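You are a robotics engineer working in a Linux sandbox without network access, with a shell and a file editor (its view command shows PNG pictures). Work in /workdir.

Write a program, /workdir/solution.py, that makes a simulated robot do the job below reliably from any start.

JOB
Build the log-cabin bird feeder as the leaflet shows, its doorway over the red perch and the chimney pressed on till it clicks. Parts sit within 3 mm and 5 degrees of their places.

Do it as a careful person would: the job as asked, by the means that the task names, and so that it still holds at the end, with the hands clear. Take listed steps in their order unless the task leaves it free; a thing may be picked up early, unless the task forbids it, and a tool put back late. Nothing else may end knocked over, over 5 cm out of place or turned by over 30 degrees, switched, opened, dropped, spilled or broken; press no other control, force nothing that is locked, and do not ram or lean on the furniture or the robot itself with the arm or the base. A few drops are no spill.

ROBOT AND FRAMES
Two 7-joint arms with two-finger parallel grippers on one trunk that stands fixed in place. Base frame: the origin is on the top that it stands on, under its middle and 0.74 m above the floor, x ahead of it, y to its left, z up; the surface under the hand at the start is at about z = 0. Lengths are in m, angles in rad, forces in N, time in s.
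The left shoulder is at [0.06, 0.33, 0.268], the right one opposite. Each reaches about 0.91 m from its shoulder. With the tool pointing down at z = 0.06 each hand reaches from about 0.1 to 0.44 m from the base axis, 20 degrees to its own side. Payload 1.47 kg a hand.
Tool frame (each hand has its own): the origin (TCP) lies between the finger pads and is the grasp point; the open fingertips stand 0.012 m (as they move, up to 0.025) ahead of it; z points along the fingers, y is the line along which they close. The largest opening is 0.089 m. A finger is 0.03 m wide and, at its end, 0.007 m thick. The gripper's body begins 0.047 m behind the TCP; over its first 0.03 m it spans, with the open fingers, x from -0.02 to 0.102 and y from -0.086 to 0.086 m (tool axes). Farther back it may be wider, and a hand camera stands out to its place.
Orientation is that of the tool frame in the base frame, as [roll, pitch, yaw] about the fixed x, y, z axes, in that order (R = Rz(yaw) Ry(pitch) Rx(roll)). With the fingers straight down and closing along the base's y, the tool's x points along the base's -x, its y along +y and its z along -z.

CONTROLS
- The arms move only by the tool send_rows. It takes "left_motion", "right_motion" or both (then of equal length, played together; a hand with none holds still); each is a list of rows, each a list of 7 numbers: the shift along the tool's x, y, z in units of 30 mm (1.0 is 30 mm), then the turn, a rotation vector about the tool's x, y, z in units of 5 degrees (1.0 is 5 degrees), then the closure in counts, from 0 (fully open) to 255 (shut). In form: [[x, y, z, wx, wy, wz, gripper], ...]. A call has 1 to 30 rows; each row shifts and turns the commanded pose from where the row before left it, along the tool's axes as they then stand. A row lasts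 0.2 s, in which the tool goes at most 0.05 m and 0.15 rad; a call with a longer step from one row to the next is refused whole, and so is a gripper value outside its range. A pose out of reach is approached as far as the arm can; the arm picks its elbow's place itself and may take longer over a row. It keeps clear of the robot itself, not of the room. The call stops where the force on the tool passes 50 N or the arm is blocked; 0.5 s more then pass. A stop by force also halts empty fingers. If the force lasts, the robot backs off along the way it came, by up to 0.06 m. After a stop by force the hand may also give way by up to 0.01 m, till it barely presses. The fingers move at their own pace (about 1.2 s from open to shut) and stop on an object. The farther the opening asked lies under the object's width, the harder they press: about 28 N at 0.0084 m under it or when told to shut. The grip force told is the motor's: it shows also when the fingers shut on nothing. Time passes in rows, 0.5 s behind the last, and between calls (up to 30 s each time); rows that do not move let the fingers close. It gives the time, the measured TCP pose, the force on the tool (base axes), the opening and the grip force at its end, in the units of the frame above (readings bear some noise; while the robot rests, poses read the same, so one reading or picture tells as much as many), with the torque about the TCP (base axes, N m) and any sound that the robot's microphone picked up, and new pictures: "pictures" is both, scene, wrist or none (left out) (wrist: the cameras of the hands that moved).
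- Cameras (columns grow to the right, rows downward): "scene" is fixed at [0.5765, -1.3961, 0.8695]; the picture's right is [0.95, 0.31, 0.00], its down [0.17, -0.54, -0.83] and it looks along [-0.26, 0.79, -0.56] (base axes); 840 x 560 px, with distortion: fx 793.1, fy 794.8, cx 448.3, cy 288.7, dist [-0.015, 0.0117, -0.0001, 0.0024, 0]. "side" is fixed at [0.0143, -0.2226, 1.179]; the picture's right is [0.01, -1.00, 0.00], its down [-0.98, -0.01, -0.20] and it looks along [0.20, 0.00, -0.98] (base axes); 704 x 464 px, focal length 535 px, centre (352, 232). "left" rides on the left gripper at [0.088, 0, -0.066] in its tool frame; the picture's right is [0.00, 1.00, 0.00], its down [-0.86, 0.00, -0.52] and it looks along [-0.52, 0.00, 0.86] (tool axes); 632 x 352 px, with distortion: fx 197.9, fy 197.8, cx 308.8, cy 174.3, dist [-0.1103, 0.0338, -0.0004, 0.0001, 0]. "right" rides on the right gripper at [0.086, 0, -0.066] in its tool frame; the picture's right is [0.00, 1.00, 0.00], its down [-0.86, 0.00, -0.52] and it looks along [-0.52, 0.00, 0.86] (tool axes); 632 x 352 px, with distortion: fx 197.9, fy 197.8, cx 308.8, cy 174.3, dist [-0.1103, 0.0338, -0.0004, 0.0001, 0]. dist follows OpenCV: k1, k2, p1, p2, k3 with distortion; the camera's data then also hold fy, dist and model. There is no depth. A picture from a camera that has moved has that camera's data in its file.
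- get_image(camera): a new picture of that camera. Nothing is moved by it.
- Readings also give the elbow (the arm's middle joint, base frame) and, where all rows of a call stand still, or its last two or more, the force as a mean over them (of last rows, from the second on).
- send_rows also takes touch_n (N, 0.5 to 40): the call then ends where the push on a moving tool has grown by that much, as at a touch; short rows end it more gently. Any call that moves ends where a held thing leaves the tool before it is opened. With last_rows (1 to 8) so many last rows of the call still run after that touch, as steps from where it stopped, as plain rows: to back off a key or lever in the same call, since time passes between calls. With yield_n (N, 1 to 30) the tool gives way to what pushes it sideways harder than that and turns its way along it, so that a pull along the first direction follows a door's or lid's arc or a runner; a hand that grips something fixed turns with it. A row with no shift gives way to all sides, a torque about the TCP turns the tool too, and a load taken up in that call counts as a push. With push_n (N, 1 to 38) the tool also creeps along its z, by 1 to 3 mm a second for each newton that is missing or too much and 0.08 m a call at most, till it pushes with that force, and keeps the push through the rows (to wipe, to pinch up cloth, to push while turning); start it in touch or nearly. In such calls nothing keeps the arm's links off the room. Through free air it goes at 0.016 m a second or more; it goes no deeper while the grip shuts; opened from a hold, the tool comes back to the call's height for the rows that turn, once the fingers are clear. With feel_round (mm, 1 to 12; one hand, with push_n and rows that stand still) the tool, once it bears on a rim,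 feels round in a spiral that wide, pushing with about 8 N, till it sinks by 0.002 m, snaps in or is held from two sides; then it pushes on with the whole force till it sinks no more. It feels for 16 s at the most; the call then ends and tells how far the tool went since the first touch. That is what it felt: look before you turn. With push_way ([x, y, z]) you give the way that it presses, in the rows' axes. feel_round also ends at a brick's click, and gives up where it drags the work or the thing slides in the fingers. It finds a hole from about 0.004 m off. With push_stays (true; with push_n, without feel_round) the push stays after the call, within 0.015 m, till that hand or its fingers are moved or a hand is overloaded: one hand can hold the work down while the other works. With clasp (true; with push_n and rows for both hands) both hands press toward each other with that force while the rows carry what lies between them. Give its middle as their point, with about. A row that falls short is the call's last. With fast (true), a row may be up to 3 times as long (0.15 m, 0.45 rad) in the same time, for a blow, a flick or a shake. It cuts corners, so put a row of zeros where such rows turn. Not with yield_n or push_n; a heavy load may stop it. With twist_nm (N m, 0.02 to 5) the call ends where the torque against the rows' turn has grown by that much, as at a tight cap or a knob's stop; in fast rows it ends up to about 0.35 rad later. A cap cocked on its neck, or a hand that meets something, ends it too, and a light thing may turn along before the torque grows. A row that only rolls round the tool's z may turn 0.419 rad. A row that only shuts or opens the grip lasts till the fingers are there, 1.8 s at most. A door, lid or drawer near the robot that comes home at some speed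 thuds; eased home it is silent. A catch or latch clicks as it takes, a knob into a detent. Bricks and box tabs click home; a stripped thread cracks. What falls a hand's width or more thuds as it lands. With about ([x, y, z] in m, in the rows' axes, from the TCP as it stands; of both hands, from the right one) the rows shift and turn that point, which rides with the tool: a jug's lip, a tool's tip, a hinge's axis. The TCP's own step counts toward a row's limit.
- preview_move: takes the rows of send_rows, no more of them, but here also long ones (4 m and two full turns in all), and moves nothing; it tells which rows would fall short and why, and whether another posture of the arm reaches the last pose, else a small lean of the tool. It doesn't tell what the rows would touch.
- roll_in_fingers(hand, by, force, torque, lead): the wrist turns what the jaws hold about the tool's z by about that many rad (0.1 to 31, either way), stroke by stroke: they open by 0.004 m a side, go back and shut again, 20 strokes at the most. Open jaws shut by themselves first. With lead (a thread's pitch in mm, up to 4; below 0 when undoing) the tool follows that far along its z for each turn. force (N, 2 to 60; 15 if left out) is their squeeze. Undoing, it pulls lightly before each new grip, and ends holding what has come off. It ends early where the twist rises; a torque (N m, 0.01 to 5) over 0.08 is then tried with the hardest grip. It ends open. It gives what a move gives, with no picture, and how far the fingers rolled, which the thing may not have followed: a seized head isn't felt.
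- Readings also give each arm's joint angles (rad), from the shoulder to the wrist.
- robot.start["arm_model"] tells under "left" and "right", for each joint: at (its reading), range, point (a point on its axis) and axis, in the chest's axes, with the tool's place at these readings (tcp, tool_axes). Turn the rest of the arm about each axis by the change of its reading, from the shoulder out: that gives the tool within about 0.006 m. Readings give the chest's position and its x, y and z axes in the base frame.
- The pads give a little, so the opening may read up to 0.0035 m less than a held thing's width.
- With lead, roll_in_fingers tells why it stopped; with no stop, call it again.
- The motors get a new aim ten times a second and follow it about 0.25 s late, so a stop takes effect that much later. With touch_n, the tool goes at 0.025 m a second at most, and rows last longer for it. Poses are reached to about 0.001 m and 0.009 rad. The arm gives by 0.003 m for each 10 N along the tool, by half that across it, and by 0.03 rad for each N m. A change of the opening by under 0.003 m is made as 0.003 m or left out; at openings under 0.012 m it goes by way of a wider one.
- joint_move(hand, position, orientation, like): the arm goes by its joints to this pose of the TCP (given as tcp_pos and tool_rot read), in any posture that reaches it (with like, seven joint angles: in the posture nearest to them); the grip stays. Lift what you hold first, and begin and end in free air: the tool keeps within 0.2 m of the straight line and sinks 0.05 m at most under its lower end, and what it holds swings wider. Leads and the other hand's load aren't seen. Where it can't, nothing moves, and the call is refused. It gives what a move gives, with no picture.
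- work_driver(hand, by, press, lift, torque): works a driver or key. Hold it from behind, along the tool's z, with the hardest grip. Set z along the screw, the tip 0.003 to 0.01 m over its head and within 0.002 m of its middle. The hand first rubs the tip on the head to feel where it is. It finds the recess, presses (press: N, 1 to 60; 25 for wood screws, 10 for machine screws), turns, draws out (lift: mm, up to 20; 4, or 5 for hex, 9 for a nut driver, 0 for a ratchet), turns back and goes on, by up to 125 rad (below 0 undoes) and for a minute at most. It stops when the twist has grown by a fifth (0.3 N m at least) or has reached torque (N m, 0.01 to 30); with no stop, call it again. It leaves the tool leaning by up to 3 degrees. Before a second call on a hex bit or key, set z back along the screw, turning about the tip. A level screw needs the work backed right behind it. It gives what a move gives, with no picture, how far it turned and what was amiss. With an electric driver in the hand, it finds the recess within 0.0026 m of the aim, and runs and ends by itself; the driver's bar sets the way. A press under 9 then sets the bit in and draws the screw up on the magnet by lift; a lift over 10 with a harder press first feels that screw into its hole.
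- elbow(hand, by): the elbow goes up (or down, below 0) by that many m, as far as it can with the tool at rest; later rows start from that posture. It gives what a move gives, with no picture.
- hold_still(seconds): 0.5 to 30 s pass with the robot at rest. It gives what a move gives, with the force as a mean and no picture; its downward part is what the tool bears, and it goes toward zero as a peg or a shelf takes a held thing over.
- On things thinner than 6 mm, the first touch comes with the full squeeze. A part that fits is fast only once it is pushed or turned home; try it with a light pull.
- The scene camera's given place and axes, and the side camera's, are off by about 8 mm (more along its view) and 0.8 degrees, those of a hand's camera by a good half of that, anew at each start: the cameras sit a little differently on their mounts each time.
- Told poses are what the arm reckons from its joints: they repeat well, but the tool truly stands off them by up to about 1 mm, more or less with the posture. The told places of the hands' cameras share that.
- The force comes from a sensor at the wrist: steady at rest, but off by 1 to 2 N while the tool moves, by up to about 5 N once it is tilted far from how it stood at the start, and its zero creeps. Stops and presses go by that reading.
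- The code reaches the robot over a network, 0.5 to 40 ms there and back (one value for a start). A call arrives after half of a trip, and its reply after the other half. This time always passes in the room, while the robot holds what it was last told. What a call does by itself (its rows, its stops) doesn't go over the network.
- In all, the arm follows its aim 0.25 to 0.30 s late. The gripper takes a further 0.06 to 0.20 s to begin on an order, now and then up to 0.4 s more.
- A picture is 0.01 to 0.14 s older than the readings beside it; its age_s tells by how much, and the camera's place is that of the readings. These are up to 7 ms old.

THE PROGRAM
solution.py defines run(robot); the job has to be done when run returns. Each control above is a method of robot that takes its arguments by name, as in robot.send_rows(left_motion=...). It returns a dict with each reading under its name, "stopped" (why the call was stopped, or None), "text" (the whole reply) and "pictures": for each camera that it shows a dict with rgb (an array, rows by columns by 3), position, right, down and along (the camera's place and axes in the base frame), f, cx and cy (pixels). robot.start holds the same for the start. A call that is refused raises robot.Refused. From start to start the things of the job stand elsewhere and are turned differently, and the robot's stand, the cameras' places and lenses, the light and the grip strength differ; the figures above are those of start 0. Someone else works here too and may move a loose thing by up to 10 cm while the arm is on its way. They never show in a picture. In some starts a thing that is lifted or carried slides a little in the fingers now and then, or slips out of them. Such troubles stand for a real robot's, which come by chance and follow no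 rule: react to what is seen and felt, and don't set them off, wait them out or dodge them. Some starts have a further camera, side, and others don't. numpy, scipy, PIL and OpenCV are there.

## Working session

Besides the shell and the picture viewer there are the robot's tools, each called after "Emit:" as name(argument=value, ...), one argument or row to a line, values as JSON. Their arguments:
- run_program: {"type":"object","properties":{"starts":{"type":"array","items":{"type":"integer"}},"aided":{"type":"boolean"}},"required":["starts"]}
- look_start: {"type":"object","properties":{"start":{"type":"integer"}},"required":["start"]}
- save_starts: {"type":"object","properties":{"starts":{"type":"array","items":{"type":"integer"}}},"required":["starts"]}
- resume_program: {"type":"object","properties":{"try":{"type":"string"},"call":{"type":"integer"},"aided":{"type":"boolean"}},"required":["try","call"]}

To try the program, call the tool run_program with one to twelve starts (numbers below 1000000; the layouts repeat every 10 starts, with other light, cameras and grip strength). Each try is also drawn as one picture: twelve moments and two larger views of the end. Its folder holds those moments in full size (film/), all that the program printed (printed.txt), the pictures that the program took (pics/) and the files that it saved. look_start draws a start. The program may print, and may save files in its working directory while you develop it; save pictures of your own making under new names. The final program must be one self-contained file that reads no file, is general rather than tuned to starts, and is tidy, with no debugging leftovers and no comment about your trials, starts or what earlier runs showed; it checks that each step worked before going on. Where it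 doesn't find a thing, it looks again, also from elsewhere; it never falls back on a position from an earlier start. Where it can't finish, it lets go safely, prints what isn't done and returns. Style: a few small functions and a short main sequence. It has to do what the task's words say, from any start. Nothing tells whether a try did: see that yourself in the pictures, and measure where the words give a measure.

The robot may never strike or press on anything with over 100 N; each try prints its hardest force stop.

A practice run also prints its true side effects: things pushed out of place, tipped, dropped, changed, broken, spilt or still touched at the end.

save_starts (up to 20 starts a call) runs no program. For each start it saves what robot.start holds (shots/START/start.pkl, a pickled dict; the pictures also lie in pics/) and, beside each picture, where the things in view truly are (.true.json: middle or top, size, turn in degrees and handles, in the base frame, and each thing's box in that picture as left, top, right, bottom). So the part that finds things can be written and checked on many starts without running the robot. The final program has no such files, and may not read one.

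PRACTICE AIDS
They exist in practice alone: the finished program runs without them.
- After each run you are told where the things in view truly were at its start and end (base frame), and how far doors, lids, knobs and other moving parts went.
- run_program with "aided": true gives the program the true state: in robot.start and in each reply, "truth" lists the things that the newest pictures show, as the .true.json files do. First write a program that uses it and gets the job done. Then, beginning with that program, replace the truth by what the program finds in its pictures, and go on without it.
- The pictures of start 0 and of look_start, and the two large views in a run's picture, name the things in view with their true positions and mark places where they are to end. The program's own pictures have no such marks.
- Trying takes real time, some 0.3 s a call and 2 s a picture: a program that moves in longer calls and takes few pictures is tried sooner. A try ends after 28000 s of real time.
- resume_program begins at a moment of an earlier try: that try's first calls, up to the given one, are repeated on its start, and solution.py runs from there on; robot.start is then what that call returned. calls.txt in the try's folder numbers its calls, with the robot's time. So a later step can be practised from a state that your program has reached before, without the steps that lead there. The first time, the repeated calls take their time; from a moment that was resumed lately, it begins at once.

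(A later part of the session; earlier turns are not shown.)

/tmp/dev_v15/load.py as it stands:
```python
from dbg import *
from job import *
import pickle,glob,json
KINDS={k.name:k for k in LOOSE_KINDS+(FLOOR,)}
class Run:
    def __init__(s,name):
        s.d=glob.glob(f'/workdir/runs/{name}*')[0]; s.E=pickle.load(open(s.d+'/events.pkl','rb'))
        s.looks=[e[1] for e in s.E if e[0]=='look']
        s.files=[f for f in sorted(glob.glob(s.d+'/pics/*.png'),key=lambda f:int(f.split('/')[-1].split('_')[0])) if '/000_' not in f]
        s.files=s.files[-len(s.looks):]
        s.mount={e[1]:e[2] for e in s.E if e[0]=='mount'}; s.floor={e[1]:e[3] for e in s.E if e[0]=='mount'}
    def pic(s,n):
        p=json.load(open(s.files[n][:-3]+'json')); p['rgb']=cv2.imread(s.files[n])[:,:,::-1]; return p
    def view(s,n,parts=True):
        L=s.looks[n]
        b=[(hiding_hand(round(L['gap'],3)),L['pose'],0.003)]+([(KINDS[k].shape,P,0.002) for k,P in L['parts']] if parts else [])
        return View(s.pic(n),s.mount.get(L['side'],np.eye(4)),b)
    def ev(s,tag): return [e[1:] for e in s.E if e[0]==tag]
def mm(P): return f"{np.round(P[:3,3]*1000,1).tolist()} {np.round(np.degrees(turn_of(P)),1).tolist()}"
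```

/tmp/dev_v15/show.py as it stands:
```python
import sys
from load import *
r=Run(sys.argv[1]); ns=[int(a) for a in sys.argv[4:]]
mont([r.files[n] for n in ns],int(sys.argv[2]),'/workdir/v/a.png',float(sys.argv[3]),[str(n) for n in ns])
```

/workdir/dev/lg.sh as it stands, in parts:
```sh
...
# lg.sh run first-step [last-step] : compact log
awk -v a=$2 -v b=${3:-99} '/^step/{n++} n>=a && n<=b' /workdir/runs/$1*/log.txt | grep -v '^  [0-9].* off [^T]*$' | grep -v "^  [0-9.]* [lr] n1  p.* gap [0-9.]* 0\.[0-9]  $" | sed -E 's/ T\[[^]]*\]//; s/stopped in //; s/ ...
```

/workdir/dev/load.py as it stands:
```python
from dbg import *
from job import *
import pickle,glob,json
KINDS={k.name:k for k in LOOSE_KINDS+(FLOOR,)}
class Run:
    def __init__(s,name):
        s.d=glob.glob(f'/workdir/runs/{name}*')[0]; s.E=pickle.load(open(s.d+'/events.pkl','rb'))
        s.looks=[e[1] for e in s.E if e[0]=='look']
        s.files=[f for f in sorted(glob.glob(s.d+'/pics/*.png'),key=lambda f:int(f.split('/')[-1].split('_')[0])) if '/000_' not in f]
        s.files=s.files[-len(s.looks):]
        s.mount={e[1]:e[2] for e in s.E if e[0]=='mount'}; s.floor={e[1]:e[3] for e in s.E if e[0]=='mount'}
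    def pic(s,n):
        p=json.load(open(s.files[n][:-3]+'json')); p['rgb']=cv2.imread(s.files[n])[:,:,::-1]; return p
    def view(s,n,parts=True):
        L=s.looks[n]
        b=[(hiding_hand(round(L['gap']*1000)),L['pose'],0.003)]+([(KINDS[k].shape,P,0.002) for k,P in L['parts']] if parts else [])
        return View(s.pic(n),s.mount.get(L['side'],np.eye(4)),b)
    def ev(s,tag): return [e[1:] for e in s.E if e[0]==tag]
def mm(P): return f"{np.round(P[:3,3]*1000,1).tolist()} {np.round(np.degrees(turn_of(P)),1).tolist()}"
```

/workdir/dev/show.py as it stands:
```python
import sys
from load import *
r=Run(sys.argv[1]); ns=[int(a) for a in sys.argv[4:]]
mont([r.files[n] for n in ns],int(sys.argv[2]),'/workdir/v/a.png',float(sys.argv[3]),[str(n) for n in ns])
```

Emit:
run_program(
  starts=[25,26,29],
)

```text
start 25: the program ran to its end; ended at 642 s after 331 calls; force stops 0; side effects: none; picture: runs/016_start25/film.png
truly, at the start (base frame, m): long log middle [0.224, -0.106, 0.01], turned -6.0 degrees; long log middle [0.289, -0.045, 0.01], turned 3.0 degrees; long log middle [0.282, 0.005, 0.01], turned 0.0 degrees; long log middle [0.29, 0.062, 0.01], turned -7.0 degrees; long log middle [0.303, 0.124, 0.01], turned 0.0 degrees; short log middle [0.153, -0.446, 0.01], turned -105.0 degrees; short log middle [0.26, -0.468, 0.01], turned -96.0 degrees; short log middle [0.164, -0.663, 0.01], turned -80.0 degrees; short log middle [0.23, -0.666, 0.01], turned -89.0 degrees; door block middle [0.253, 0.224, 0.01], turned -104.0 degrees; feeder gable middle [0.359, -0.659, 0.035], turned -90.0 degrees; door block middle [0.157, 0.087, 0.01], turned -65.0 degrees; feeder gable middle [0.434, -0.726, 0.035], turned -82.0 degrees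; seed cup middle [0.333, 0.187, 0.02], turned -89.0 degrees; feeder roof middle [0.415, -0.517, 0.047], turned -89.0 degrees; feeder chimney middle [0.524, 0.131, 0.02], turned 158.0 degrees
truly, at the end (base frame, m): long log middle [0.224, -0.106, 0.01], turned -6.0 degrees; long log middle [0.289, -0.045, 0.01], turned 3.0 degrees; long log middle [0.282, 0.005, 0.01], turned 0.0 degrees; long log middle [0.29, 0.062, 0.01], turned -7.0 degrees; long log middle [0.303, 0.124, 0.01], turned 0.0 degrees; short log middle [0.153, -0.446, 0.01], turned -105.0 degrees; short log middle [0.26, -0.468, 0.01], turned -96.0 degrees; short log middle [0.164, -0.663, 0.01], turned -80.0 degrees; short log middle [0.23, -0.666, 0.01], turned -89.0 degrees; door block middle [0.253, 0.224, 0.01], turned -104.0 degrees; feeder gable middle [0.359, -0.659, 0.035], turned -90.0 degrees; door block middle [0.157, 0.087, 0.01], turned -65.0 degrees; feeder gable middle [0.434, -0.726, 0.035], turned -82.0 degrees; seed cup middle [0.341, 0.205, 0.02], turned -85.0 degrees; feeder roof middle [0.415, -0.517, 0.047], turned -89.0 degrees; feeder chimney middle [0.524, 0.131, 0.02], turned 158.0 degrees
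Not done: no seed cup was found. Not in place: seed cup, long log, long log, short log, short log, door block, door block, long log, short log, short log, long log, long log, gable, gable, roof, chimney. The chimney is not pressed home.
cpu 350 looks 65

start 26: the program ran to its end; ended at 883 s after 517 calls; force stops 0; side effects: none; picture: runs/016_start26/film.png
truly, at the start (base frame, m): long log middle [0.256, -0.108, 0.01], turned 6.0 degrees; long log middle [0.24, -0.046, 0.01], turned 5.0 degrees; long log middle [0.309, 0.015, 0.01], turned 3.0 degrees; long log middle [0.282, 0.06, 0.01], turned 0.0 degrees; long log middle [0.19, 0.12, 0.01], turned -2.0 degrees; short log middle [0.16, -0.472, 0.01], turned -96.0 degrees; short log middle [0.274, -0.473, 0.01], turned -92.0 degrees; short log middle [0.162, -0.661, 0.01], turned -76.0 degrees; short log middle [0.241, -0.704, 0.01], turned -88.0 degrees; door block middle [0.093, 0.069, 0.01], turned -116.0 degrees; feeder gable middle [0.406, -0.653, 0.035], turned -85.0 degrees; door block middle [0.272, 0.182, 0.01], turned -96.0 degrees; feeder gable middle [0.378, -0.714, 0.035], turned -103.0 degrees; seed cup middle [0.34, 0.213, 0.02], turned -76.0 degrees; feeder roof middle [0.41, -0.498, 0.047], turned -90.0 degrees; feeder chimney middle [0.326, 0.12, 0.02], turned 170.0 degrees
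truly, at the end (base frame, m): long log middle [0.356, -0.262, 0.026], turned -90.0 degrees; long log middle [0.256, -0.262, 0.026], turned -90.0 degrees; long log middle [0.357, -0.261, 0.106], turned -90.0 degrees; long log middle [0.257, -0.262, 0.106], turned 90.0 degrees; long log middle [0.356, -0.262, 0.066], turned -90.0 degrees; short log middle [0.307, -0.332, 0.086], turned 0.0 degrees; short log middle [0.306, -0.192, 0.046], turned 0.0 degrees; short log middle [0.307, -0.331, 0.046], turned 0.0 degrees; short log middle [0.306, -0.191, 0.086], turned 0.0 degrees; door block middle [0.256, -0.192, 0.066], turned -162.0 degrees; feeder gable middle [0.306, -0.192, 0.151], turned -90.0 degrees; door block middle [0.256, -0.332, 0.066], turned -89.0 degrees; feeder gable middle [0.307, -0.332, 0.151], turned -90.0 degrees; seed cup middle [0.307, -0.262, 0.036], turned -56.0 degrees; feeder roof middle [0.307, -0.262, 0.172], turned -90.0 degrees; feeder chimney middle [0.307, -0.262, 0.226], turned 170.0 degrees
cpu 159 looks 112

start 29: the program ran to its end; ended at 542 s after 360 calls; force stops 0; side effects: none; picture: runs/016_start29/film.png
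truly, at the start (base frame, m): long log middle [0.327, -0.104, 0.01], turned -3.0 degrees; long log middle [0.29, -0.043, 0.01], turned 3.0 degrees; long log middle [0.272, 0.016, 0.01], turned -1.0 degrees; long log middle [0.248, 0.067, 0.01], turned -1.0 degrees; long log middle [0.298, 0.115, 0.01], turned 1.0 degrees; short log middle [0.156, -0.488, 0.01], turned -62.0 degrees; short log middle [0.251, -0.472, 0.01], turned -105.0 degrees; short log middle [0.176, -0.677, 0.01], turned -66.0 degrees; short log middle [0.252, -0.653, 0.01], turned -92.0 degrees; door block middle [0.086, 0.093, 0.01], turned -114.0 degrees; feeder gable middle [0.367, -0.653, 0.035], turned -91.0 degrees; door block middle [0.237, 0.191, 0.01], turned -85.0 degrees; feeder gable middle [0.451, -0.708, 0.035], turned -80.0 degrees; seed cup middle [0.44, 0.09, 0.02], turned -83.0 degrees; feeder roof middle [0.391, -0.513, 0.047], turned -89.0 degrees; feeder chimney middle [0.501, 0.193, 0.02], turned 167.0 degrees
truly, at the end (base frame, m): long log middle [0.257, -0.261, 0.026], turned -90.0 degrees; long log middle [0.356, -0.26, 0.026], turned -90.0 degrees; long log middle [0.356, -0.261, 0.066], turned -90.0 degrees; long log middle [0.256, -0.26, 0.106], turned -90.0 degrees; long log middle [0.357, -0.26, 0.106], turned -90.0 degrees; short log middle [0.307, -0.33, 0.086], turned 0.0 degrees; short log middle [0.305, -0.191, 0.046], turned 0.0 degrees; short log middle [0.306, -0.19, 0.086], turned 0.0 degrees; short log middle [0.306, -0.33, 0.046], turned 0.0 degrees; door block middle [0.256, -0.33, 0.066], turned -159.0 degrees; feeder gable middle [0.306, -0.331, 0.151], turned -90.0 degrees; door block middle [0.256, -0.191, 0.066], turned -77.0 degrees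; feeder gable middle [0.306, -0.19, 0.151], turned -90.0 degrees; seed cup middle [0.306, -0.26, 0.036], turned -105.0 degrees; feeder roof middle [0.306, -0.261, 0.172], turned -90.0 degrees; feeder chimney middle [0.306, -0.261, 0.226], turned 167.0 degrees
cpu 47 looks 80
```

```bash
cd /workdir; grep -v "^  [0-9].* off " runs/016_start25/log.txt | sed -E 's/ T\[[^]]*\]//; s/\[.head pan[^]]*\].\]//; s/\.0([],])/\1/g; s/, /,/g' | awk '/^step/{n++} n>=1' | awk '/look#/{printf "%s", $1; next} {print}' | cut -c1-190 | head -40
```

```text
step seed cup [0,0,16] [0,0,0]
 grasp seed cup(333,187,0,0) [ 0.333  0.187  0.034 -0.393  0.    -0.   ]
look#15  seen [door block(253,225,0,0) long log(289,63,0,173) long log(303,125,0,0) seed cup(334,187,0,0)] n=17
 grip seed cup(334,187,0,0) [ 0.334  0.187  0.034 -0.393  0.    -0.   ] 0.0500
  74.0 l n1  p[0.3342,0.1873,0.1797,-0.396,0.006,0.0006] F[-0.2,0.1,0.1] gap 0.062 0.1  
  80.3 l n1  p[0.3347,0.1872,0.0333,-0.387,0.003,0.0006] F[0,0.3,0.5] gap 0.0496 26.7  
look#16 near seed cup [-1.8,0.8,0] [0,0,-0.1] [0.7021 47] [332.6,188.1,0] [0,0,-0.1]
  81.6 l n4  p[0.3337,0.1877,0.1847,-0.389,0.007,-0.0016] F[0.1,0,-0.4] gap 0.028 1.4 stopped in row 4 (left hand): the held thing left the tool; the commanded pose is now the measured one 
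 DROPPED 
  83.1 l n1  p[0.3338,0.1876,0.1847,-0.389,0.007,-0.0016] F[0,0.2,0] gap 0.0572 0.0  
look#17look#18look#19look#20  seen [long log(280,7,0,-0) door block(252,225,0,0) long log(288,64,0,172) long log(302,125,0,0)] n=16
  seen [door block(253,224,0,0) door block(156,88,0,0) long log(281,6,0,-0) chimney(522,131,0,0) long log(289,63,0,173) long log(303,125,0,1)] n=16
  seen [door block(253,225,0,0) chimney(523,131,0,0) long log(289,63,0,173) long log(303,126,0,0) door block(156,89,0,0)] n=16
  seen [door block(156,89,0,0) door block(252,225,0,0) long log(288,65,0,172) long log(302,126,0,0) chimney(521,132,0,0)] n=16
 search seed cup [0.334,0.188] views 4
  134.6 l n30  p[0.3636,0.2254,0.2509,-1.323,0.001,-0.0056] F[0.1,0.4,0] gap 0.0572 0.0  
look#21look#22look#23look#24  seen [door block(252,225,0,0) chimney(522,131,0,0)] n=16
  seen [door block(253,225,0,0) chimney(523,131,0,0) long log(289,63,0,172) long log(303,125,0,0)] n=16
  seen [door block(253,226,0,0) chimney(523,132,0,0) long log(303,126,0,0)] n=16
  seen [door block(253,225,0,0) chimney(521,132,0,0) long log(302,126,0,0) long log(265,68,0,173)] n=16
 search seed cup [0.42,0.25] views 4
  179.0 l n30  p[0.2258,0.1617,0.2507,-0.912,-0.169,-0.0036] F[0,0.5,-0.2] gap 0.0572 0.1  
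look#25look#26  seen [door block(155,88,0,0) door block(253,225,0,0) long log(302,125,0,0)] n=16
  seen [door block(156,89,0,0) door block(253,225,0,0) long log(289,63,0,172) long log(302,125,0,0)] n=16
 search seed cup [0.17,0.25] views 2
  202.1 l n30  p[0.3606,0.0204,0.2494,-2.744,-0.016,-0.0006] F[0.1,0.4,0] gap 0.0572 0.0  
look#27look#28look#29look#30  seen [long log(303,126,0,0) long log(289,63,0,172) long log(317,-42,0,3)] n=16
  seen [long log(281,6,0,-0) long log(288,-44,0,3) long log(290,63,0,173) long log(223,-105,0,174) long log(303,126,0,1)] n=16
  seen [chimney(524,131,0,0) long log(282,6,0,-0) long log(290,-43,0,3) door block(600,-27,0,0)] n=17
  seen [long log(289,64,0,173) long log(282,6,0,-0) long log(303,125,0,0) chimney(523,131,0,0) long log(289,-43,0,3)] n=17
 search seed cup [0.42,0] views 4
  251.6 l n30  p[0.2333,0.0313,0.2494,-1.66,0.003,-0.0036] F[0.3,0.7,-0.3] gap 0.0572 0.0  
look#31look#32look#33look#34  seen [door block(156,88,0,0) long log(303,124,0,0) long log(222,-105,0,174) long log(281,6,0,0) long log(288,-43,0,3)] n=17
  seen [door block(156,87,0,0) long log(281,5,0,-0) long log(288,-45,0,3) long log(223,-106,0,174)] n=17
  seen [door block(157,88,0,0) long log(303,125,0,0) long log(289,62,0,173) long log(281,6,0,-0) long log(289,-45,0,4) long log(223,-108,0,176)] n=17
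  seen [long log(282,7,0,-0) door block(156,89,0,0) long log(289,-43,0,3) long log(289,63,0,172) long log(224,-103,0,174) long log(274,125,0,0)] n=17
 search seed cup [0.17,0] views 4
  304.6 l n30  p[0.3225,-0.1634,0.2505,-2.115,0.003,0.0036] F[0.2,0.4,-0.2] gap 0.0572 0.1  
look#35  preview [0.408,-0.299,0.25,-1.815,0,-0]  short: row 5,6,7,8,9 (row 5: the arm is stretched; short by 0.005 m and 0.087 rad; no clear posture reaches the last pose from here; it does
look#36  preview [0.469,-0.261,0.25,-0.215,0,-0]  short: row 7,8,9,10,11 (row 7: the arm is stretched; short by 0.003 m and 0.052 rad; no clear posture reaches the last pose from here; it do
```

```bash
cd /workdir; grep -E "^step|DROPPED|search|found|setdown|grip|miss|firm|check" runs/016_start26/log.txt | sed -E 's/\.0([],])/\1/g; s/, /,/g' | cut -c1-130 | sed -n '28,70p'; grep -c nudge runs/016_start2[69]/log.txt
```

```text
step long log [-50,0,16] [0,0,90]
 grip long log(420,-80,6,-167) [ 0.421 -0.088  0.035  0.231 -0.    -0.   ] 0.0246
 DROPPED 
 search long log [0.421,-0.088] views 4
 found long log [415.2,-62.1,-0.9] [1.9,0.2,13] [0.8301 730]
step long log [-50,0,16] [0,0,90]
 grip long log(240,-45,0,5) [ 0.278 -0.042  0.03   0.083  0.2    0.   ] 0.0240
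 check long log [-1.9,0,0] [0,0,0.4] [0.7970 133]
step long log [50,0,16] [0,0,90]
step long log [50,0,16] [0,0,90]
 grip long log(415,-62,0,13) [ 0.452 -0.054  0.03   0.222  0.2    0.   ] 0.0240
 check long log [-1,-1.1,0] [0,0,-0.3] [0.9145 117]
step short log [0,70,36] [0,0,0]
 grip short log(272,-474,0,90) [ 0.272 -0.474  0.028 -1.578  0.    -0.   ] 0.0240
 check short log [2.6,0,0] [0,0,0.2] [0.6250 128]
step short log [0,-70,36] [0,0,0]
 grip short log(162,-663,0,104) [ 0.162 -0.663  0.028 -1.327  0.    -0.   ] 0.0240
 check short log [3.5,0.3,0] [0,0,-0.1] [0.5882 136]
step door block [-50,-70,56] [0,0,0]
 grip door block(271,182,0,0) [ 0.271  0.182  0.034 -0.393  0.    -0.   ] 0.0270
 check door block [1,0.8,0] [0,0,-0] [0.6471 34]
step door block [-50,70,56] [0,0,0]
 grip door block(93,69,0,0) [ 0.093  0.069  0.034  0.393  0.    -0.   ] 0.0270
 check door block [0.4,-0.2,0] [0,0,0] [0.9310 29]
step long log [50,0,56] [0,0,90]
 grip long log(189,120,0,178) [ 0.227  0.119  0.03  -0.035  0.2    0.   ] 0.0240
 check long log [-0.7,-0.2,0] [0,0,0.1] [0.8917 120]
step short log [0,70,76] [0,0,0]
 grip short log(239,-705,0,90) [ 0.239 -0.705  0.028 -1.569  0.    -0.   ] 0.0240
 check short log [0.1,0.1,0] [0,0,-0] [0.8300 100]
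step short log [0,-70,76] [0,0,0]
 grip short log(159,-473,0,83) [ 0.159 -0.478  0.031 -1.686 -0.2    0.   ] 0.0240
 check short log [1,0.2,0] [0,0,-0] [0.7500 100]
step long log [-50,0,96] [0,0,90]
 grip long log(280,59,0,-0) [ 0.242  0.06   0.03  -3.145  0.2    0.   ] 0.0240
 check long log [-0.7,-1.3,0] [0,0,0.2] [0.8160 125]
step long log [50,0,96] [0,0,90]
 grip long log(308,15,0,3) [0.346 0.017 0.03  0.051 0.2   0.   ] 0.0240
 check long log [0.9,0.4,0] [0,0,0.5] [0.8926 121]
step gable [0,70,116] [0,0,0]
 grip gable(406,-654,0,5) [ 0.406 -0.654  0.066  0.085  0.    -0.   ] 0.0200
 check gable [1.4,-0.3,0] [0,0,-0.2] [0.9292 113]
step gable [0,-70,116] [0,0,0]
runs/016_start26/log.txt:2
runs/016_start29/log.txt:1
```

```bash
cd /workdir; grep -E "^step|DROPPED|search|found|setdown|grip|miss|firm|left the|near" runs/016_start26/log.txt | sed -E 's/ T\[[^]]*\]//; s/\.0([],])/\1/g; s/, /,/g' | cut -c1-170 | sed -n '1,38p'; cd dev; python3 show.py 016_start25 2 1.2 17 18 19 20
```

```text
step seed cup [0,0,16] [0,0,0]
 grip seed cup(341,213,0,0) [ 0.341  0.213  0.034 -0.393  0.    -0.   ] 0.0500
 search seed cup [0.341,0.213] views 4
 found seed cup [413.7,173.1,-0.4] [-2,-4.9,65.8] [0.7452 314]
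step seed cup [0,0,16] [0,0,0]
 grip seed cup(412,172,0,0) [ 0.41   0.172  0.033 -0.423  0.072  0.051] 0.0500
 near seed cup [-2.6,1.2,0] [0,0,-0.1] [0.6981 53] [409.9,173.6,0] [0,0,-0.1]
step long log [-50,0,16] [0,0,90]
 grip long log(256,-108,0,6) [ 0.293 -0.104  0.03   0.108  0.2    0.   ] 0.0240
 near long log [-0.4,-0.4,0] [0,0,-0.1] [0.9756 82] [255.3,-108.2,0] [0,0,6.1]
  172.0 l n4  p[0.2929,-0.104,0.155,0.108,0.199,-0.0016] F[0,0,-0.7] gap 0.0 22.4 stopped in row 4 (left hand): the held thing left the tool; the commanded pose is now th
 DROPPED 
 search long log [0.293,-0.104] views 4
 found long log [255.4,-109.1,-2.1] [-1.9,0.1,6.2] [0.7759 714]
step long log [-50,0,16] [0,0,90]
 grip long log(255,-107,0,4) [ 0.293 -0.103  0.028  0.084  0.196 -0.034] 0.0240
 near long log [0.2,0.6,0] [0,0,-0.2] [0.9750 80] [255.2,-106.3,0] [0,0,4.3]
  221.6 l n4  p[0.2925,-0.1018,0.1798,0.084,0.196,-0.0366] F[0.3,0.1,-0.5] gap 0.0 21.3 stopped in row 4 (left hand): the held thing left the tool; the commanded pose is 
 DROPPED 
 search long log [0.292,-0.102] views 4
 found long log [257.1,-69.3,5.3] [54,5.4,9.7] [0.8981 726]
step long log [-50,0,16] [0,0,90]
 grip long log(257,-69,5,11) [ 0.2   -0.088  0.035  0.186 -0.    -0.   ] 0.0246
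 near long log [-0.3,1.2,3.2] [-0.4,-0.5,0.9] [0.9104 67] [257.1,-71.2,8.2] [53.7,4.5,10.3]
 setdown long log [419.4,-81.1,5.8] [16.2,3.9,10.4] [ 0.36  -0.08   0.036  0.186 -0.05  -0.65 ]
 search long log [0.419,-0.081] views 4
 found long log [420.8,-79,5.6] [-9,83.2,-147.3] [0.9378 740]
step long log [-50,0,16] [0,0,90]
 grip long log(421,-79,6,-168) [ 0.384 -0.096  0.03   0.213  0.     0.   ] 0.0246
 near long log [-1.7,-2.9,2.2] [1.4,0.5,0.6] [0.9091 88] [422.6,-79.1,9.2] [-7.8,81.4,-148]
 setdown long log [419.7,-77.3,10.8] [-10.6,29,-165.8] [ 0.38  -0.08   0.036  0.214 -0.1   -0.65 ]
 search long log [0.42,-0.077] views 4
 found long log [419.5,-79.8,5.9] [-9.5,80.7,-147.5] [0.9297 740]
step long log [-50,0,16] [0,0,90]
 grip long log(420,-80,6,-167) [ 0.421 -0.088  0.035  0.231 -0.    -0.   ] 0.0246
 near long log [-0,3.6,-0.2] [-2.1,-0.7,-1.5] [0.5039 129] [420,-81.5,2.8] [-11.8,83.6,-147]
  400.0 l n4  p[0.4208,-0.0883,0.1742,0.231,0.002,-0.0016] F[0.6,-0.2,-0.1] gap 0.0 22.3 stopped in row 4 (left hand): the held thing left the tool; the commanded pose is
 DROPPED 
```

View /workdir/v/a.png

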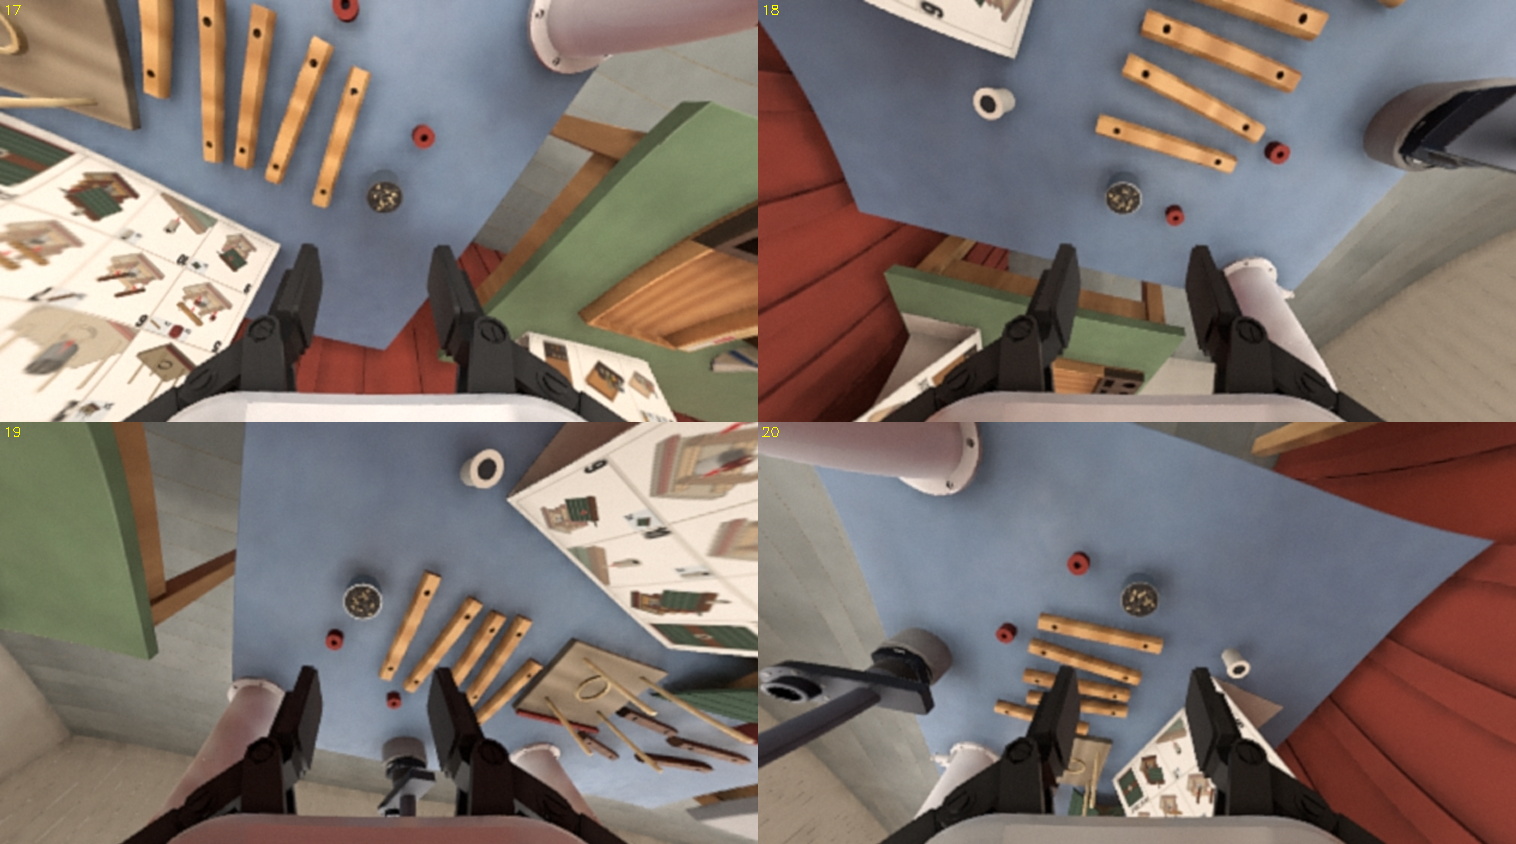

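```bash
cd /workdir; ls; ls dev runs; wc -l dev/*.py; cat dev/vis.py
```

```text
dev
pics
runs
shots
solution.py
start0
v
dev:
arm.py
ba.py
ba2.py
ba3.py
build.py
cam.py
comp.py
dbg.py
e1.py
job.py
lay.py
leaf.py
lg.sh
load.py
mont.py
parts.py
show.py
st.py
t1.py
t2.py
t3.py
t4.py
t5.py
t6.py
t7.py
t8.py
trace.py
vis.py
xlib.py

runs:
002_start2
003_start2
004_start2
005_start3
006_start3
007_start0
007_start1
007_start4
007_start6
007_start8
007_start9
008_start0
009_start0
010_start0
011_start0
012_start0
013_start1
013_start3
013_start6
014_start1
014_start3
014_start6
015_start20
015_start21
015_start22
015_start23
015_start24
015_start25
015_start26
015_start27
015_start28
015_start29
016_start25
016_start26
016_start29
  151 dev/arm.py
   79 dev/ba.py
   26 dev/ba2.py
   12 dev/ba3.py
   11 dev/build.py
   23 dev/cam.py
   19 dev/comp.py
   38 dev/dbg.py
   22 dev/e1.py
  543 dev/job.py
   11 dev/lay.py
   17 dev/leaf.py
   19 dev/load.py
   14 dev/mont.py
  279 dev/parts.py
    4 dev/show.py
   14 dev/st.py
   26 dev/t1.py
   12 dev/t2.py
   36 dev/t3.py
   29 dev/t4.py
   21 dev/t5.py
   20 dev/t6.py
   12 dev/t7.py
   17 dev/t8.py
   75 dev/trace.py
  282 dev/vis.py
   51 dev/xlib.py
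 1863 total
"""Builds the log-cabin bird feeder with two arms, guided by the hand cameras and the wrist force."""
import re
from contextlib import suppress
from dataclasses import dataclass
from functools import cached_property, lru_cache
from itertools import islice, product

import cv2
import numpy as np
from scipy.ndimage import binary_dilation, gaussian_filter, map_coordinates
from scipy.spatial import ConvexHull
from scipy.spatial.transform import Rotation


# ---------------------------------------------------------------- frames

def frame(shift=(0, 0, 0), turn=(0, 0, 0)):
    """A 4 x 4 pose from a shift and a rotation vector."""
    pose = np.eye(4)
    pose[:3, :3] = Rotation.from_rotvec(turn).as_matrix()
    pose[:3, 3] = shift
    return pose


def flat(x, y, z=0.0, yaw=0.0):
    return frame((x, y, z), (0, 0, yaw))


def apply(pose, points):
    return np.asarray(points) @ pose[:3, :3].T + pose[:3, 3]


def yaw_of(pose):
    return np.arctan2(pose[1, 0], pose[0, 0])


def turn_of(pose):
    return Rotation.from_matrix(pose[:3, :3]).as_rotvec()


inv = np.linalg.inv
norm = np.linalg.norm


# ---------------------------------------------------------------- shapes

def box(xs, ys, zs):
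    return np.array([(x, y, z) for x in xs for y in ys for z in zs])


def prism(section, xs):
    """A section in (y, z), drawn out along x."""
    return np.array([(x, y, z) for x in xs for y, z in section])


def round_body(x, y, *rims):
    """An upright round body through its rims, each (radius, z)."""
    angles = np.linspace(0, 2 * np.pi, 20, endpoint=False)
    return np.array([(x + r * np.cos(a), y + r * np.sin(a), z) for r, z in rims for a in angles])


class Shape:
    """Convex solids, with points along their edges to be matched with a picture's edges."""

    def __init__(self, *solids, spacing=0.004):
        self.solids, self.planes, rows = solids, [], []
        for corners in solids:
            hull = ConvexHull(corners)
            self.planes.append(np.unique(hull.equations.round(6), axis=0))
            normals = hull.equations[:, :3]
            for i, neighbours in enumerate(hull.neighbors):
                for k, j in enumerate(neighbours):
                    if j > i and normals[i] @ normals[j] < 0.9999:
                        a, b = corners[np.delete(hull.simplices[i], k)]
                        count = max(1, round(norm(b - a) / spacing))
                        for share in (np.arange(count) + 0.5) / count:
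                            rows.append((a + share * (b - a), (b - a) / count, normals[i], normals[j]))
        self.points, self.along, self.face_a, self.face_b = np.array(rows).transpose(1, 0, 2)

    def hides(self, eye, points, margin):
        """Which points have one of the solids, grown by margin, between them and the eye."""
        hidden = np.zeros(len(points), bool)
        for planes in self.planes:
            start = points @ planes[:, :3].T + planes[:, 3] - margin
            slope = (eye - points) @ planes[:, :3].T
            cross = -start / np.where(np.abs(slope) < 1e-12, 1e-12, slope)
            enter = np.where(slope < 0, cross, 0).max(axis=1)
            leave = np.where(slope >= 0, cross, 1).min(axis=1)
            hidden |= np.maximum(enter, 0) < np.minimum(leave, 1)
        return hidden

    def distance(self, points):
        """How far each point is at least from the shape; below zero inside it."""
        return np.min([(points @ planes[:, :3].T + planes[:, 3]).max(1) for planes in self.planes], axis=0)

    def visible_edges(self, eye):
        """Edge points that lie on the outline or on a sharp crease, seen from the eye."""
        to_eye = eye - self.points
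        a, b = (self.face_a * to_eye).sum(1) > 0, (self.face_b * to_eye).sum(1) > 0
        sharp = (self.face_a * self.face_b).sum(1) < 0.5
        chosen = np.flatnonzero((a != b) | (a & b & sharp))
        return chosen[~self.hides(eye, self.points[chosen], -0.0002)]


# ---------------------------------------------------------------- pictures

# Ranges of warmth, greenness and lightness.
TINTS = {
    "table": ((-0.4, 0.15), (-0.06, 0.06), (-1.2, 1.0)),
    "orange": ((0.72, 1.8), (0.03, 0.25), (-0.6, 1.0)),
    "brown": ((0.55, 1.6), (-0.14, -0.015), (-1.2, 0.1)),
    "red": ((0.65, 3.0), (-0.9, -0.2), (-2.5, 0.6)),
    "seeds": ((0.35, 0.85), (-0.04, 0.1), (-1.6, -0.15)),
    "white": ((0.2, 0.5), (-0.05, 0.05), (0.15, 1.5)),
    "beige": ((0.45, 0.75), (0.0, 0.1), (-0.6, 0.6)),
    "green": ((0.1, 0.9), (0.11, 0.5), (-2.0, 0.3)),
    "grey": ((0.2, 0.85), (-0.05, 0.1), (-1.6, 1.5)),
}


class View:
    """One picture, with the camera's pose and the things known to stand in front of it."""

    def __init__(self, picture, mount=np.eye(4), blockers=()):
        self.rgb = cv2.GaussianBlur(picture["rgb"].astype(np.float32), (0, 0), 0.7)
        axes = np.array([picture[k] for k in ("right", "down", "along")]).T
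        self.told = frame(picture["position"], Rotation.from_matrix(axes).as_rotvec())
        self.pose = self.told @ mount
        self.focal = np.array([picture["f"], picture.get("fy", picture["f"])])
        self.centre = np.array([picture["cx"], picture["cy"]])
        self.dist = picture.get("dist", np.zeros(5))
        self.blockers, self.tint_maps = list(blockers), {}

    def project(self, points, pose=None):
        local = apply(inv(self.pose if pose is None else pose), points)
        x, y = np.moveaxis(np.clip(local[..., :2] / np.maximum(local[..., 2:], 1e-3), -3, 3), -1, 0)
        k1, k2, p1, p2, k3 = self.dist
        r2 = x * x + y * y
        gain = 1 + r2 * (k1 + r2 * (k2 + r2 * k3))
        bent = (x * gain + 2 * p1 * x * y + p2 * (r2 + 2 * x * x), y * gain + p1 * (r2 + 2 * y * y) + 2 * p2 * x * y)
        return np.stack(bent, -1) * self.focal + self.centre

    def shows(self, points, border=4):
        pixels = self.project(points)
        shown = ((pixels > border) & (pixels < np.array(self.rgb.shape[1::-1]) - 1 - border)).all(-1)
        for shape, pose, margin in self.blockers:
            back = inv(pose)
            shown &= ~shape.hides(apply(back, self.pose[:3, 3]), apply(back, points), margin)
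        return shown

    @cached_property
    def tints(self):
        """Each pixel's warmth, greenness and lightness, against those of the blue table top."""
        spots = box(np.arange(0.1, 0.5, 0.01), np.arange(-0.8, 0.35, 0.01), [0])
        seen = self.colours(self.project(spots[self.shows(spots)])) + 4
        blueness = seen[:, 2] / seen[:, 0]
        table = np.median(seen[blueness >= np.percentile(blueness, 70)], axis=0)
        red, green, blue = np.moveaxis(np.log((self.rgb + 4) / table), -1, 0)
        return np.stack([red - blue, green - (red + blue) / 2, (red + green + blue) / 3], -1)

    def likeness(self, tint, points):
        """How well the picture has that tint, from 0 to 1, where it shows the points."""
        if tint not in self.tint_maps:
            low, high = np.array(TINTS[tint]).T
            beyond = np.maximum(np.maximum(low - self.tints, self.tints - high), 0) / (0.1, 0.035, 0.2)
            self.tint_maps[tint] = np.pad(np.exp(-(beyond ** 2).sum(-1)), 1)
        fits = self.tint_maps[tint]
        column, row = np.moveaxis(np.rint(self.project(points)).astype(int), -1, 0)
        return fits[np.clip(row + 1, 0, fits.shape[0] - 1), np.clip(column + 1, 0, fits.shape[1] - 1)]

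    def colours(self, pixels):
        where = [pixels[..., 1], pixels[..., 0]]
        return np.stack([map_coordinates(self.rgb[..., c], where, order=1, mode="nearest") for c in range(3)], -1)


STEP = 0.25


def edge_strength(view, pixels, normals, reach):
    """How sharply the colour changes at each quarter pixel along the normals."""
    offsets = np.arange(-reach - 3 * STEP, reach + 3.5 * STEP, STEP)
    line = pixels[:, None] + offsets[:, None] * normals[:, None]
    side = normals[:, None, ::-1] * (1, -1)
    profile = sum(view.colours(line + k * side) for k in (-1, 0, 1)) / 3
    change = norm(profile[:, 6:] - profile[:, :-6], axis=-1)
    return offsets[3:-3], change / (profile.mean((1, 2))[:, None] + 60)


def match_edges(view, shape, pose, reach, sweep=0):
    """Pairs a shape's edge points with the picture's edges, after a common shift of up to sweep pixels.

    Gives the points, the pixels where they are seen, the edges' normals and a weight for each."""
    chosen = shape.visible_edges(apply(inv(pose), view.pose[:3, 3]))
    chosen = chosen[view.shows(apply(pose, shape.points[chosen]))]
    points = shape.points[chosen]
    if not len(points):
        return points, np.zeros((0, 2)), np.zeros((0, 2)), np.zeros(0)
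    pixels = view.project(apply(pose, points))
    ahead = (view.project(apply(pose, points + 0.01 * shape.along[chosen])) - pixels) * 100
    lengths = norm(ahead, axis=1) + 1e-9
    normals, room = ahead[:, ::-1] * (1, -1) / lengths[:, None], np.minimum(lengths / 3, 1)
    if sweep:
        offsets, strength = edge_strength(view, pixels, normals, 1.5 * sweep)
        shifts = np.mgrid[-sweep:sweep + 0.1, -sweep:sweep + 0.1].reshape(2, -1).T
        columns = np.rint((normals @ shifts.T - offsets[0]) / STEP).astype(int)
        total = room @ np.take_along_axis(np.minimum(strength, 0.3), columns, 1)
        pixels = pixels + shifts[total.argmax()]
    offsets, strength = edge_strength(view, pixels, normals, reach)
    left, middle, right = strength[:, :-2], strength[:, 1:-1], strength[:, 2:]
    peaks = middle * (middle >= left) * (middle > right) * np.exp(-(offsets[1:-1] / reach) ** 2)
    at = np.arange(len(points)), peaks.argmax(1)
    fine = 0.5 * (left[at] - right[at]) / np.minimum(left[at] - 2 * middle[at] + right[at], -1e-9)
    found = offsets[1:-1][at[1]] + STEP * np.clip(fine, -1, 1)
    weights = room * np.clip((middle[at] * (peaks[at] > 0) - 0.04) / 0.16, 0, 1)
    return points, pixels + found[:, None] * normals, normals, weights


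def edge_misses(view, match, pose, camera=None):
    points, pixels, normals, _ = match
    return ((view.project(apply(pose, points), camera) - pixels) * normals).sum(1)


def solve(misses, weights, spreads, start):
    """The offsets, each expected within its spread, that best remove the misses; outliers count little."""
    free = np.flatnonzero(spreads)
    x = np.array(start, float)
    for scale in (4, 2, 1, 0.7, 0.5, 0.5):
        miss = misses(x)
        slopes = np.array([(misses(x + 1e-5 * np.eye(len(x))[k]) - miss) / 1e-5 for k in free]).T
        trust = weights / (1 + (miss / scale) ** 2)
        prior = np.asarray(spreads)[free] ** -2.0
        x[free] -= np.linalg.solve(slopes.T @ (trust[:, None] * slopes) + np.diag(prior),
                                   slopes.T @ (trust * miss) + prior * x[free])
    return x


def support(views, shape, pose):
    """The share of a shape's edge points that lie on an edge in the pictures, and how many are in view."""
    good = []
    for view in views:
        match = match_edges(view, shape, pose, 2.0)
        good.extend((np.abs(edge_misses(view, match, pose)) < 1.0) & (match[3] > 0.02))
    return (np.mean(good) if good else 0.0), len(good)


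def fit(views, shape, guess, spreads, sweep=3, axes=None):
    """Moves a shape from the guess till its edges lie on those of the pictures.

    The spreads tell how far it may shift and turn in the given axes, else in its own."""
    axes = guess if axes is None else axes
    within = inv(axes) @ guess

    def moved(x):
        return axes @ frame(x[:3], x[3:]) @ within

    def misses(x):
        return np.concatenate([edge_misses(view, match, moved(x)) for view, match in zip(views, matches)])

    x = np.zeros(6)
    for reach in (4, 3, 2, 1.5):
        matches = [match_edges(view, shape, moved(x), reach, sweep) for view in views]
        x, sweep = solve(misses, np.concatenate([match[3] for match in matches]), spreads, x), 0
    return moved(x)


def fit_mount(views, shape, guess):
    """Finds how a hand camera truly sits on its mount, and a shape's pose, from several views of it."""
    def moved(x):
        return guess @ flat(x[6], x[7], 0, x[8])

    def misses(x):
        mount = frame(x[:3], x[3:6])
        return np.concatenate([edge_misses(view, match, moved(x), view.told @ mount)
                               for view, match in zip(views, matches)])

    x = np.zeros(9)
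    for reach, sweep in ((4, 16), (4, 8), (3, 3), (2, 0), (1.5, 0), (1.5, 0)):
        matches = [match_edges(view, shape, moved(x), reach, sweep) for view in views]
        x = solve(misses, np.concatenate([match[3] for match in matches]), [0.005] * 3 + [0.01] * 3 + [0.02, 0.02, 0.1], x)
        for view in views:
            view.pose = view.told @ frame(x[:3], x[3:6])
    return frame(x[:3], x[3:6]), moved(x)
```

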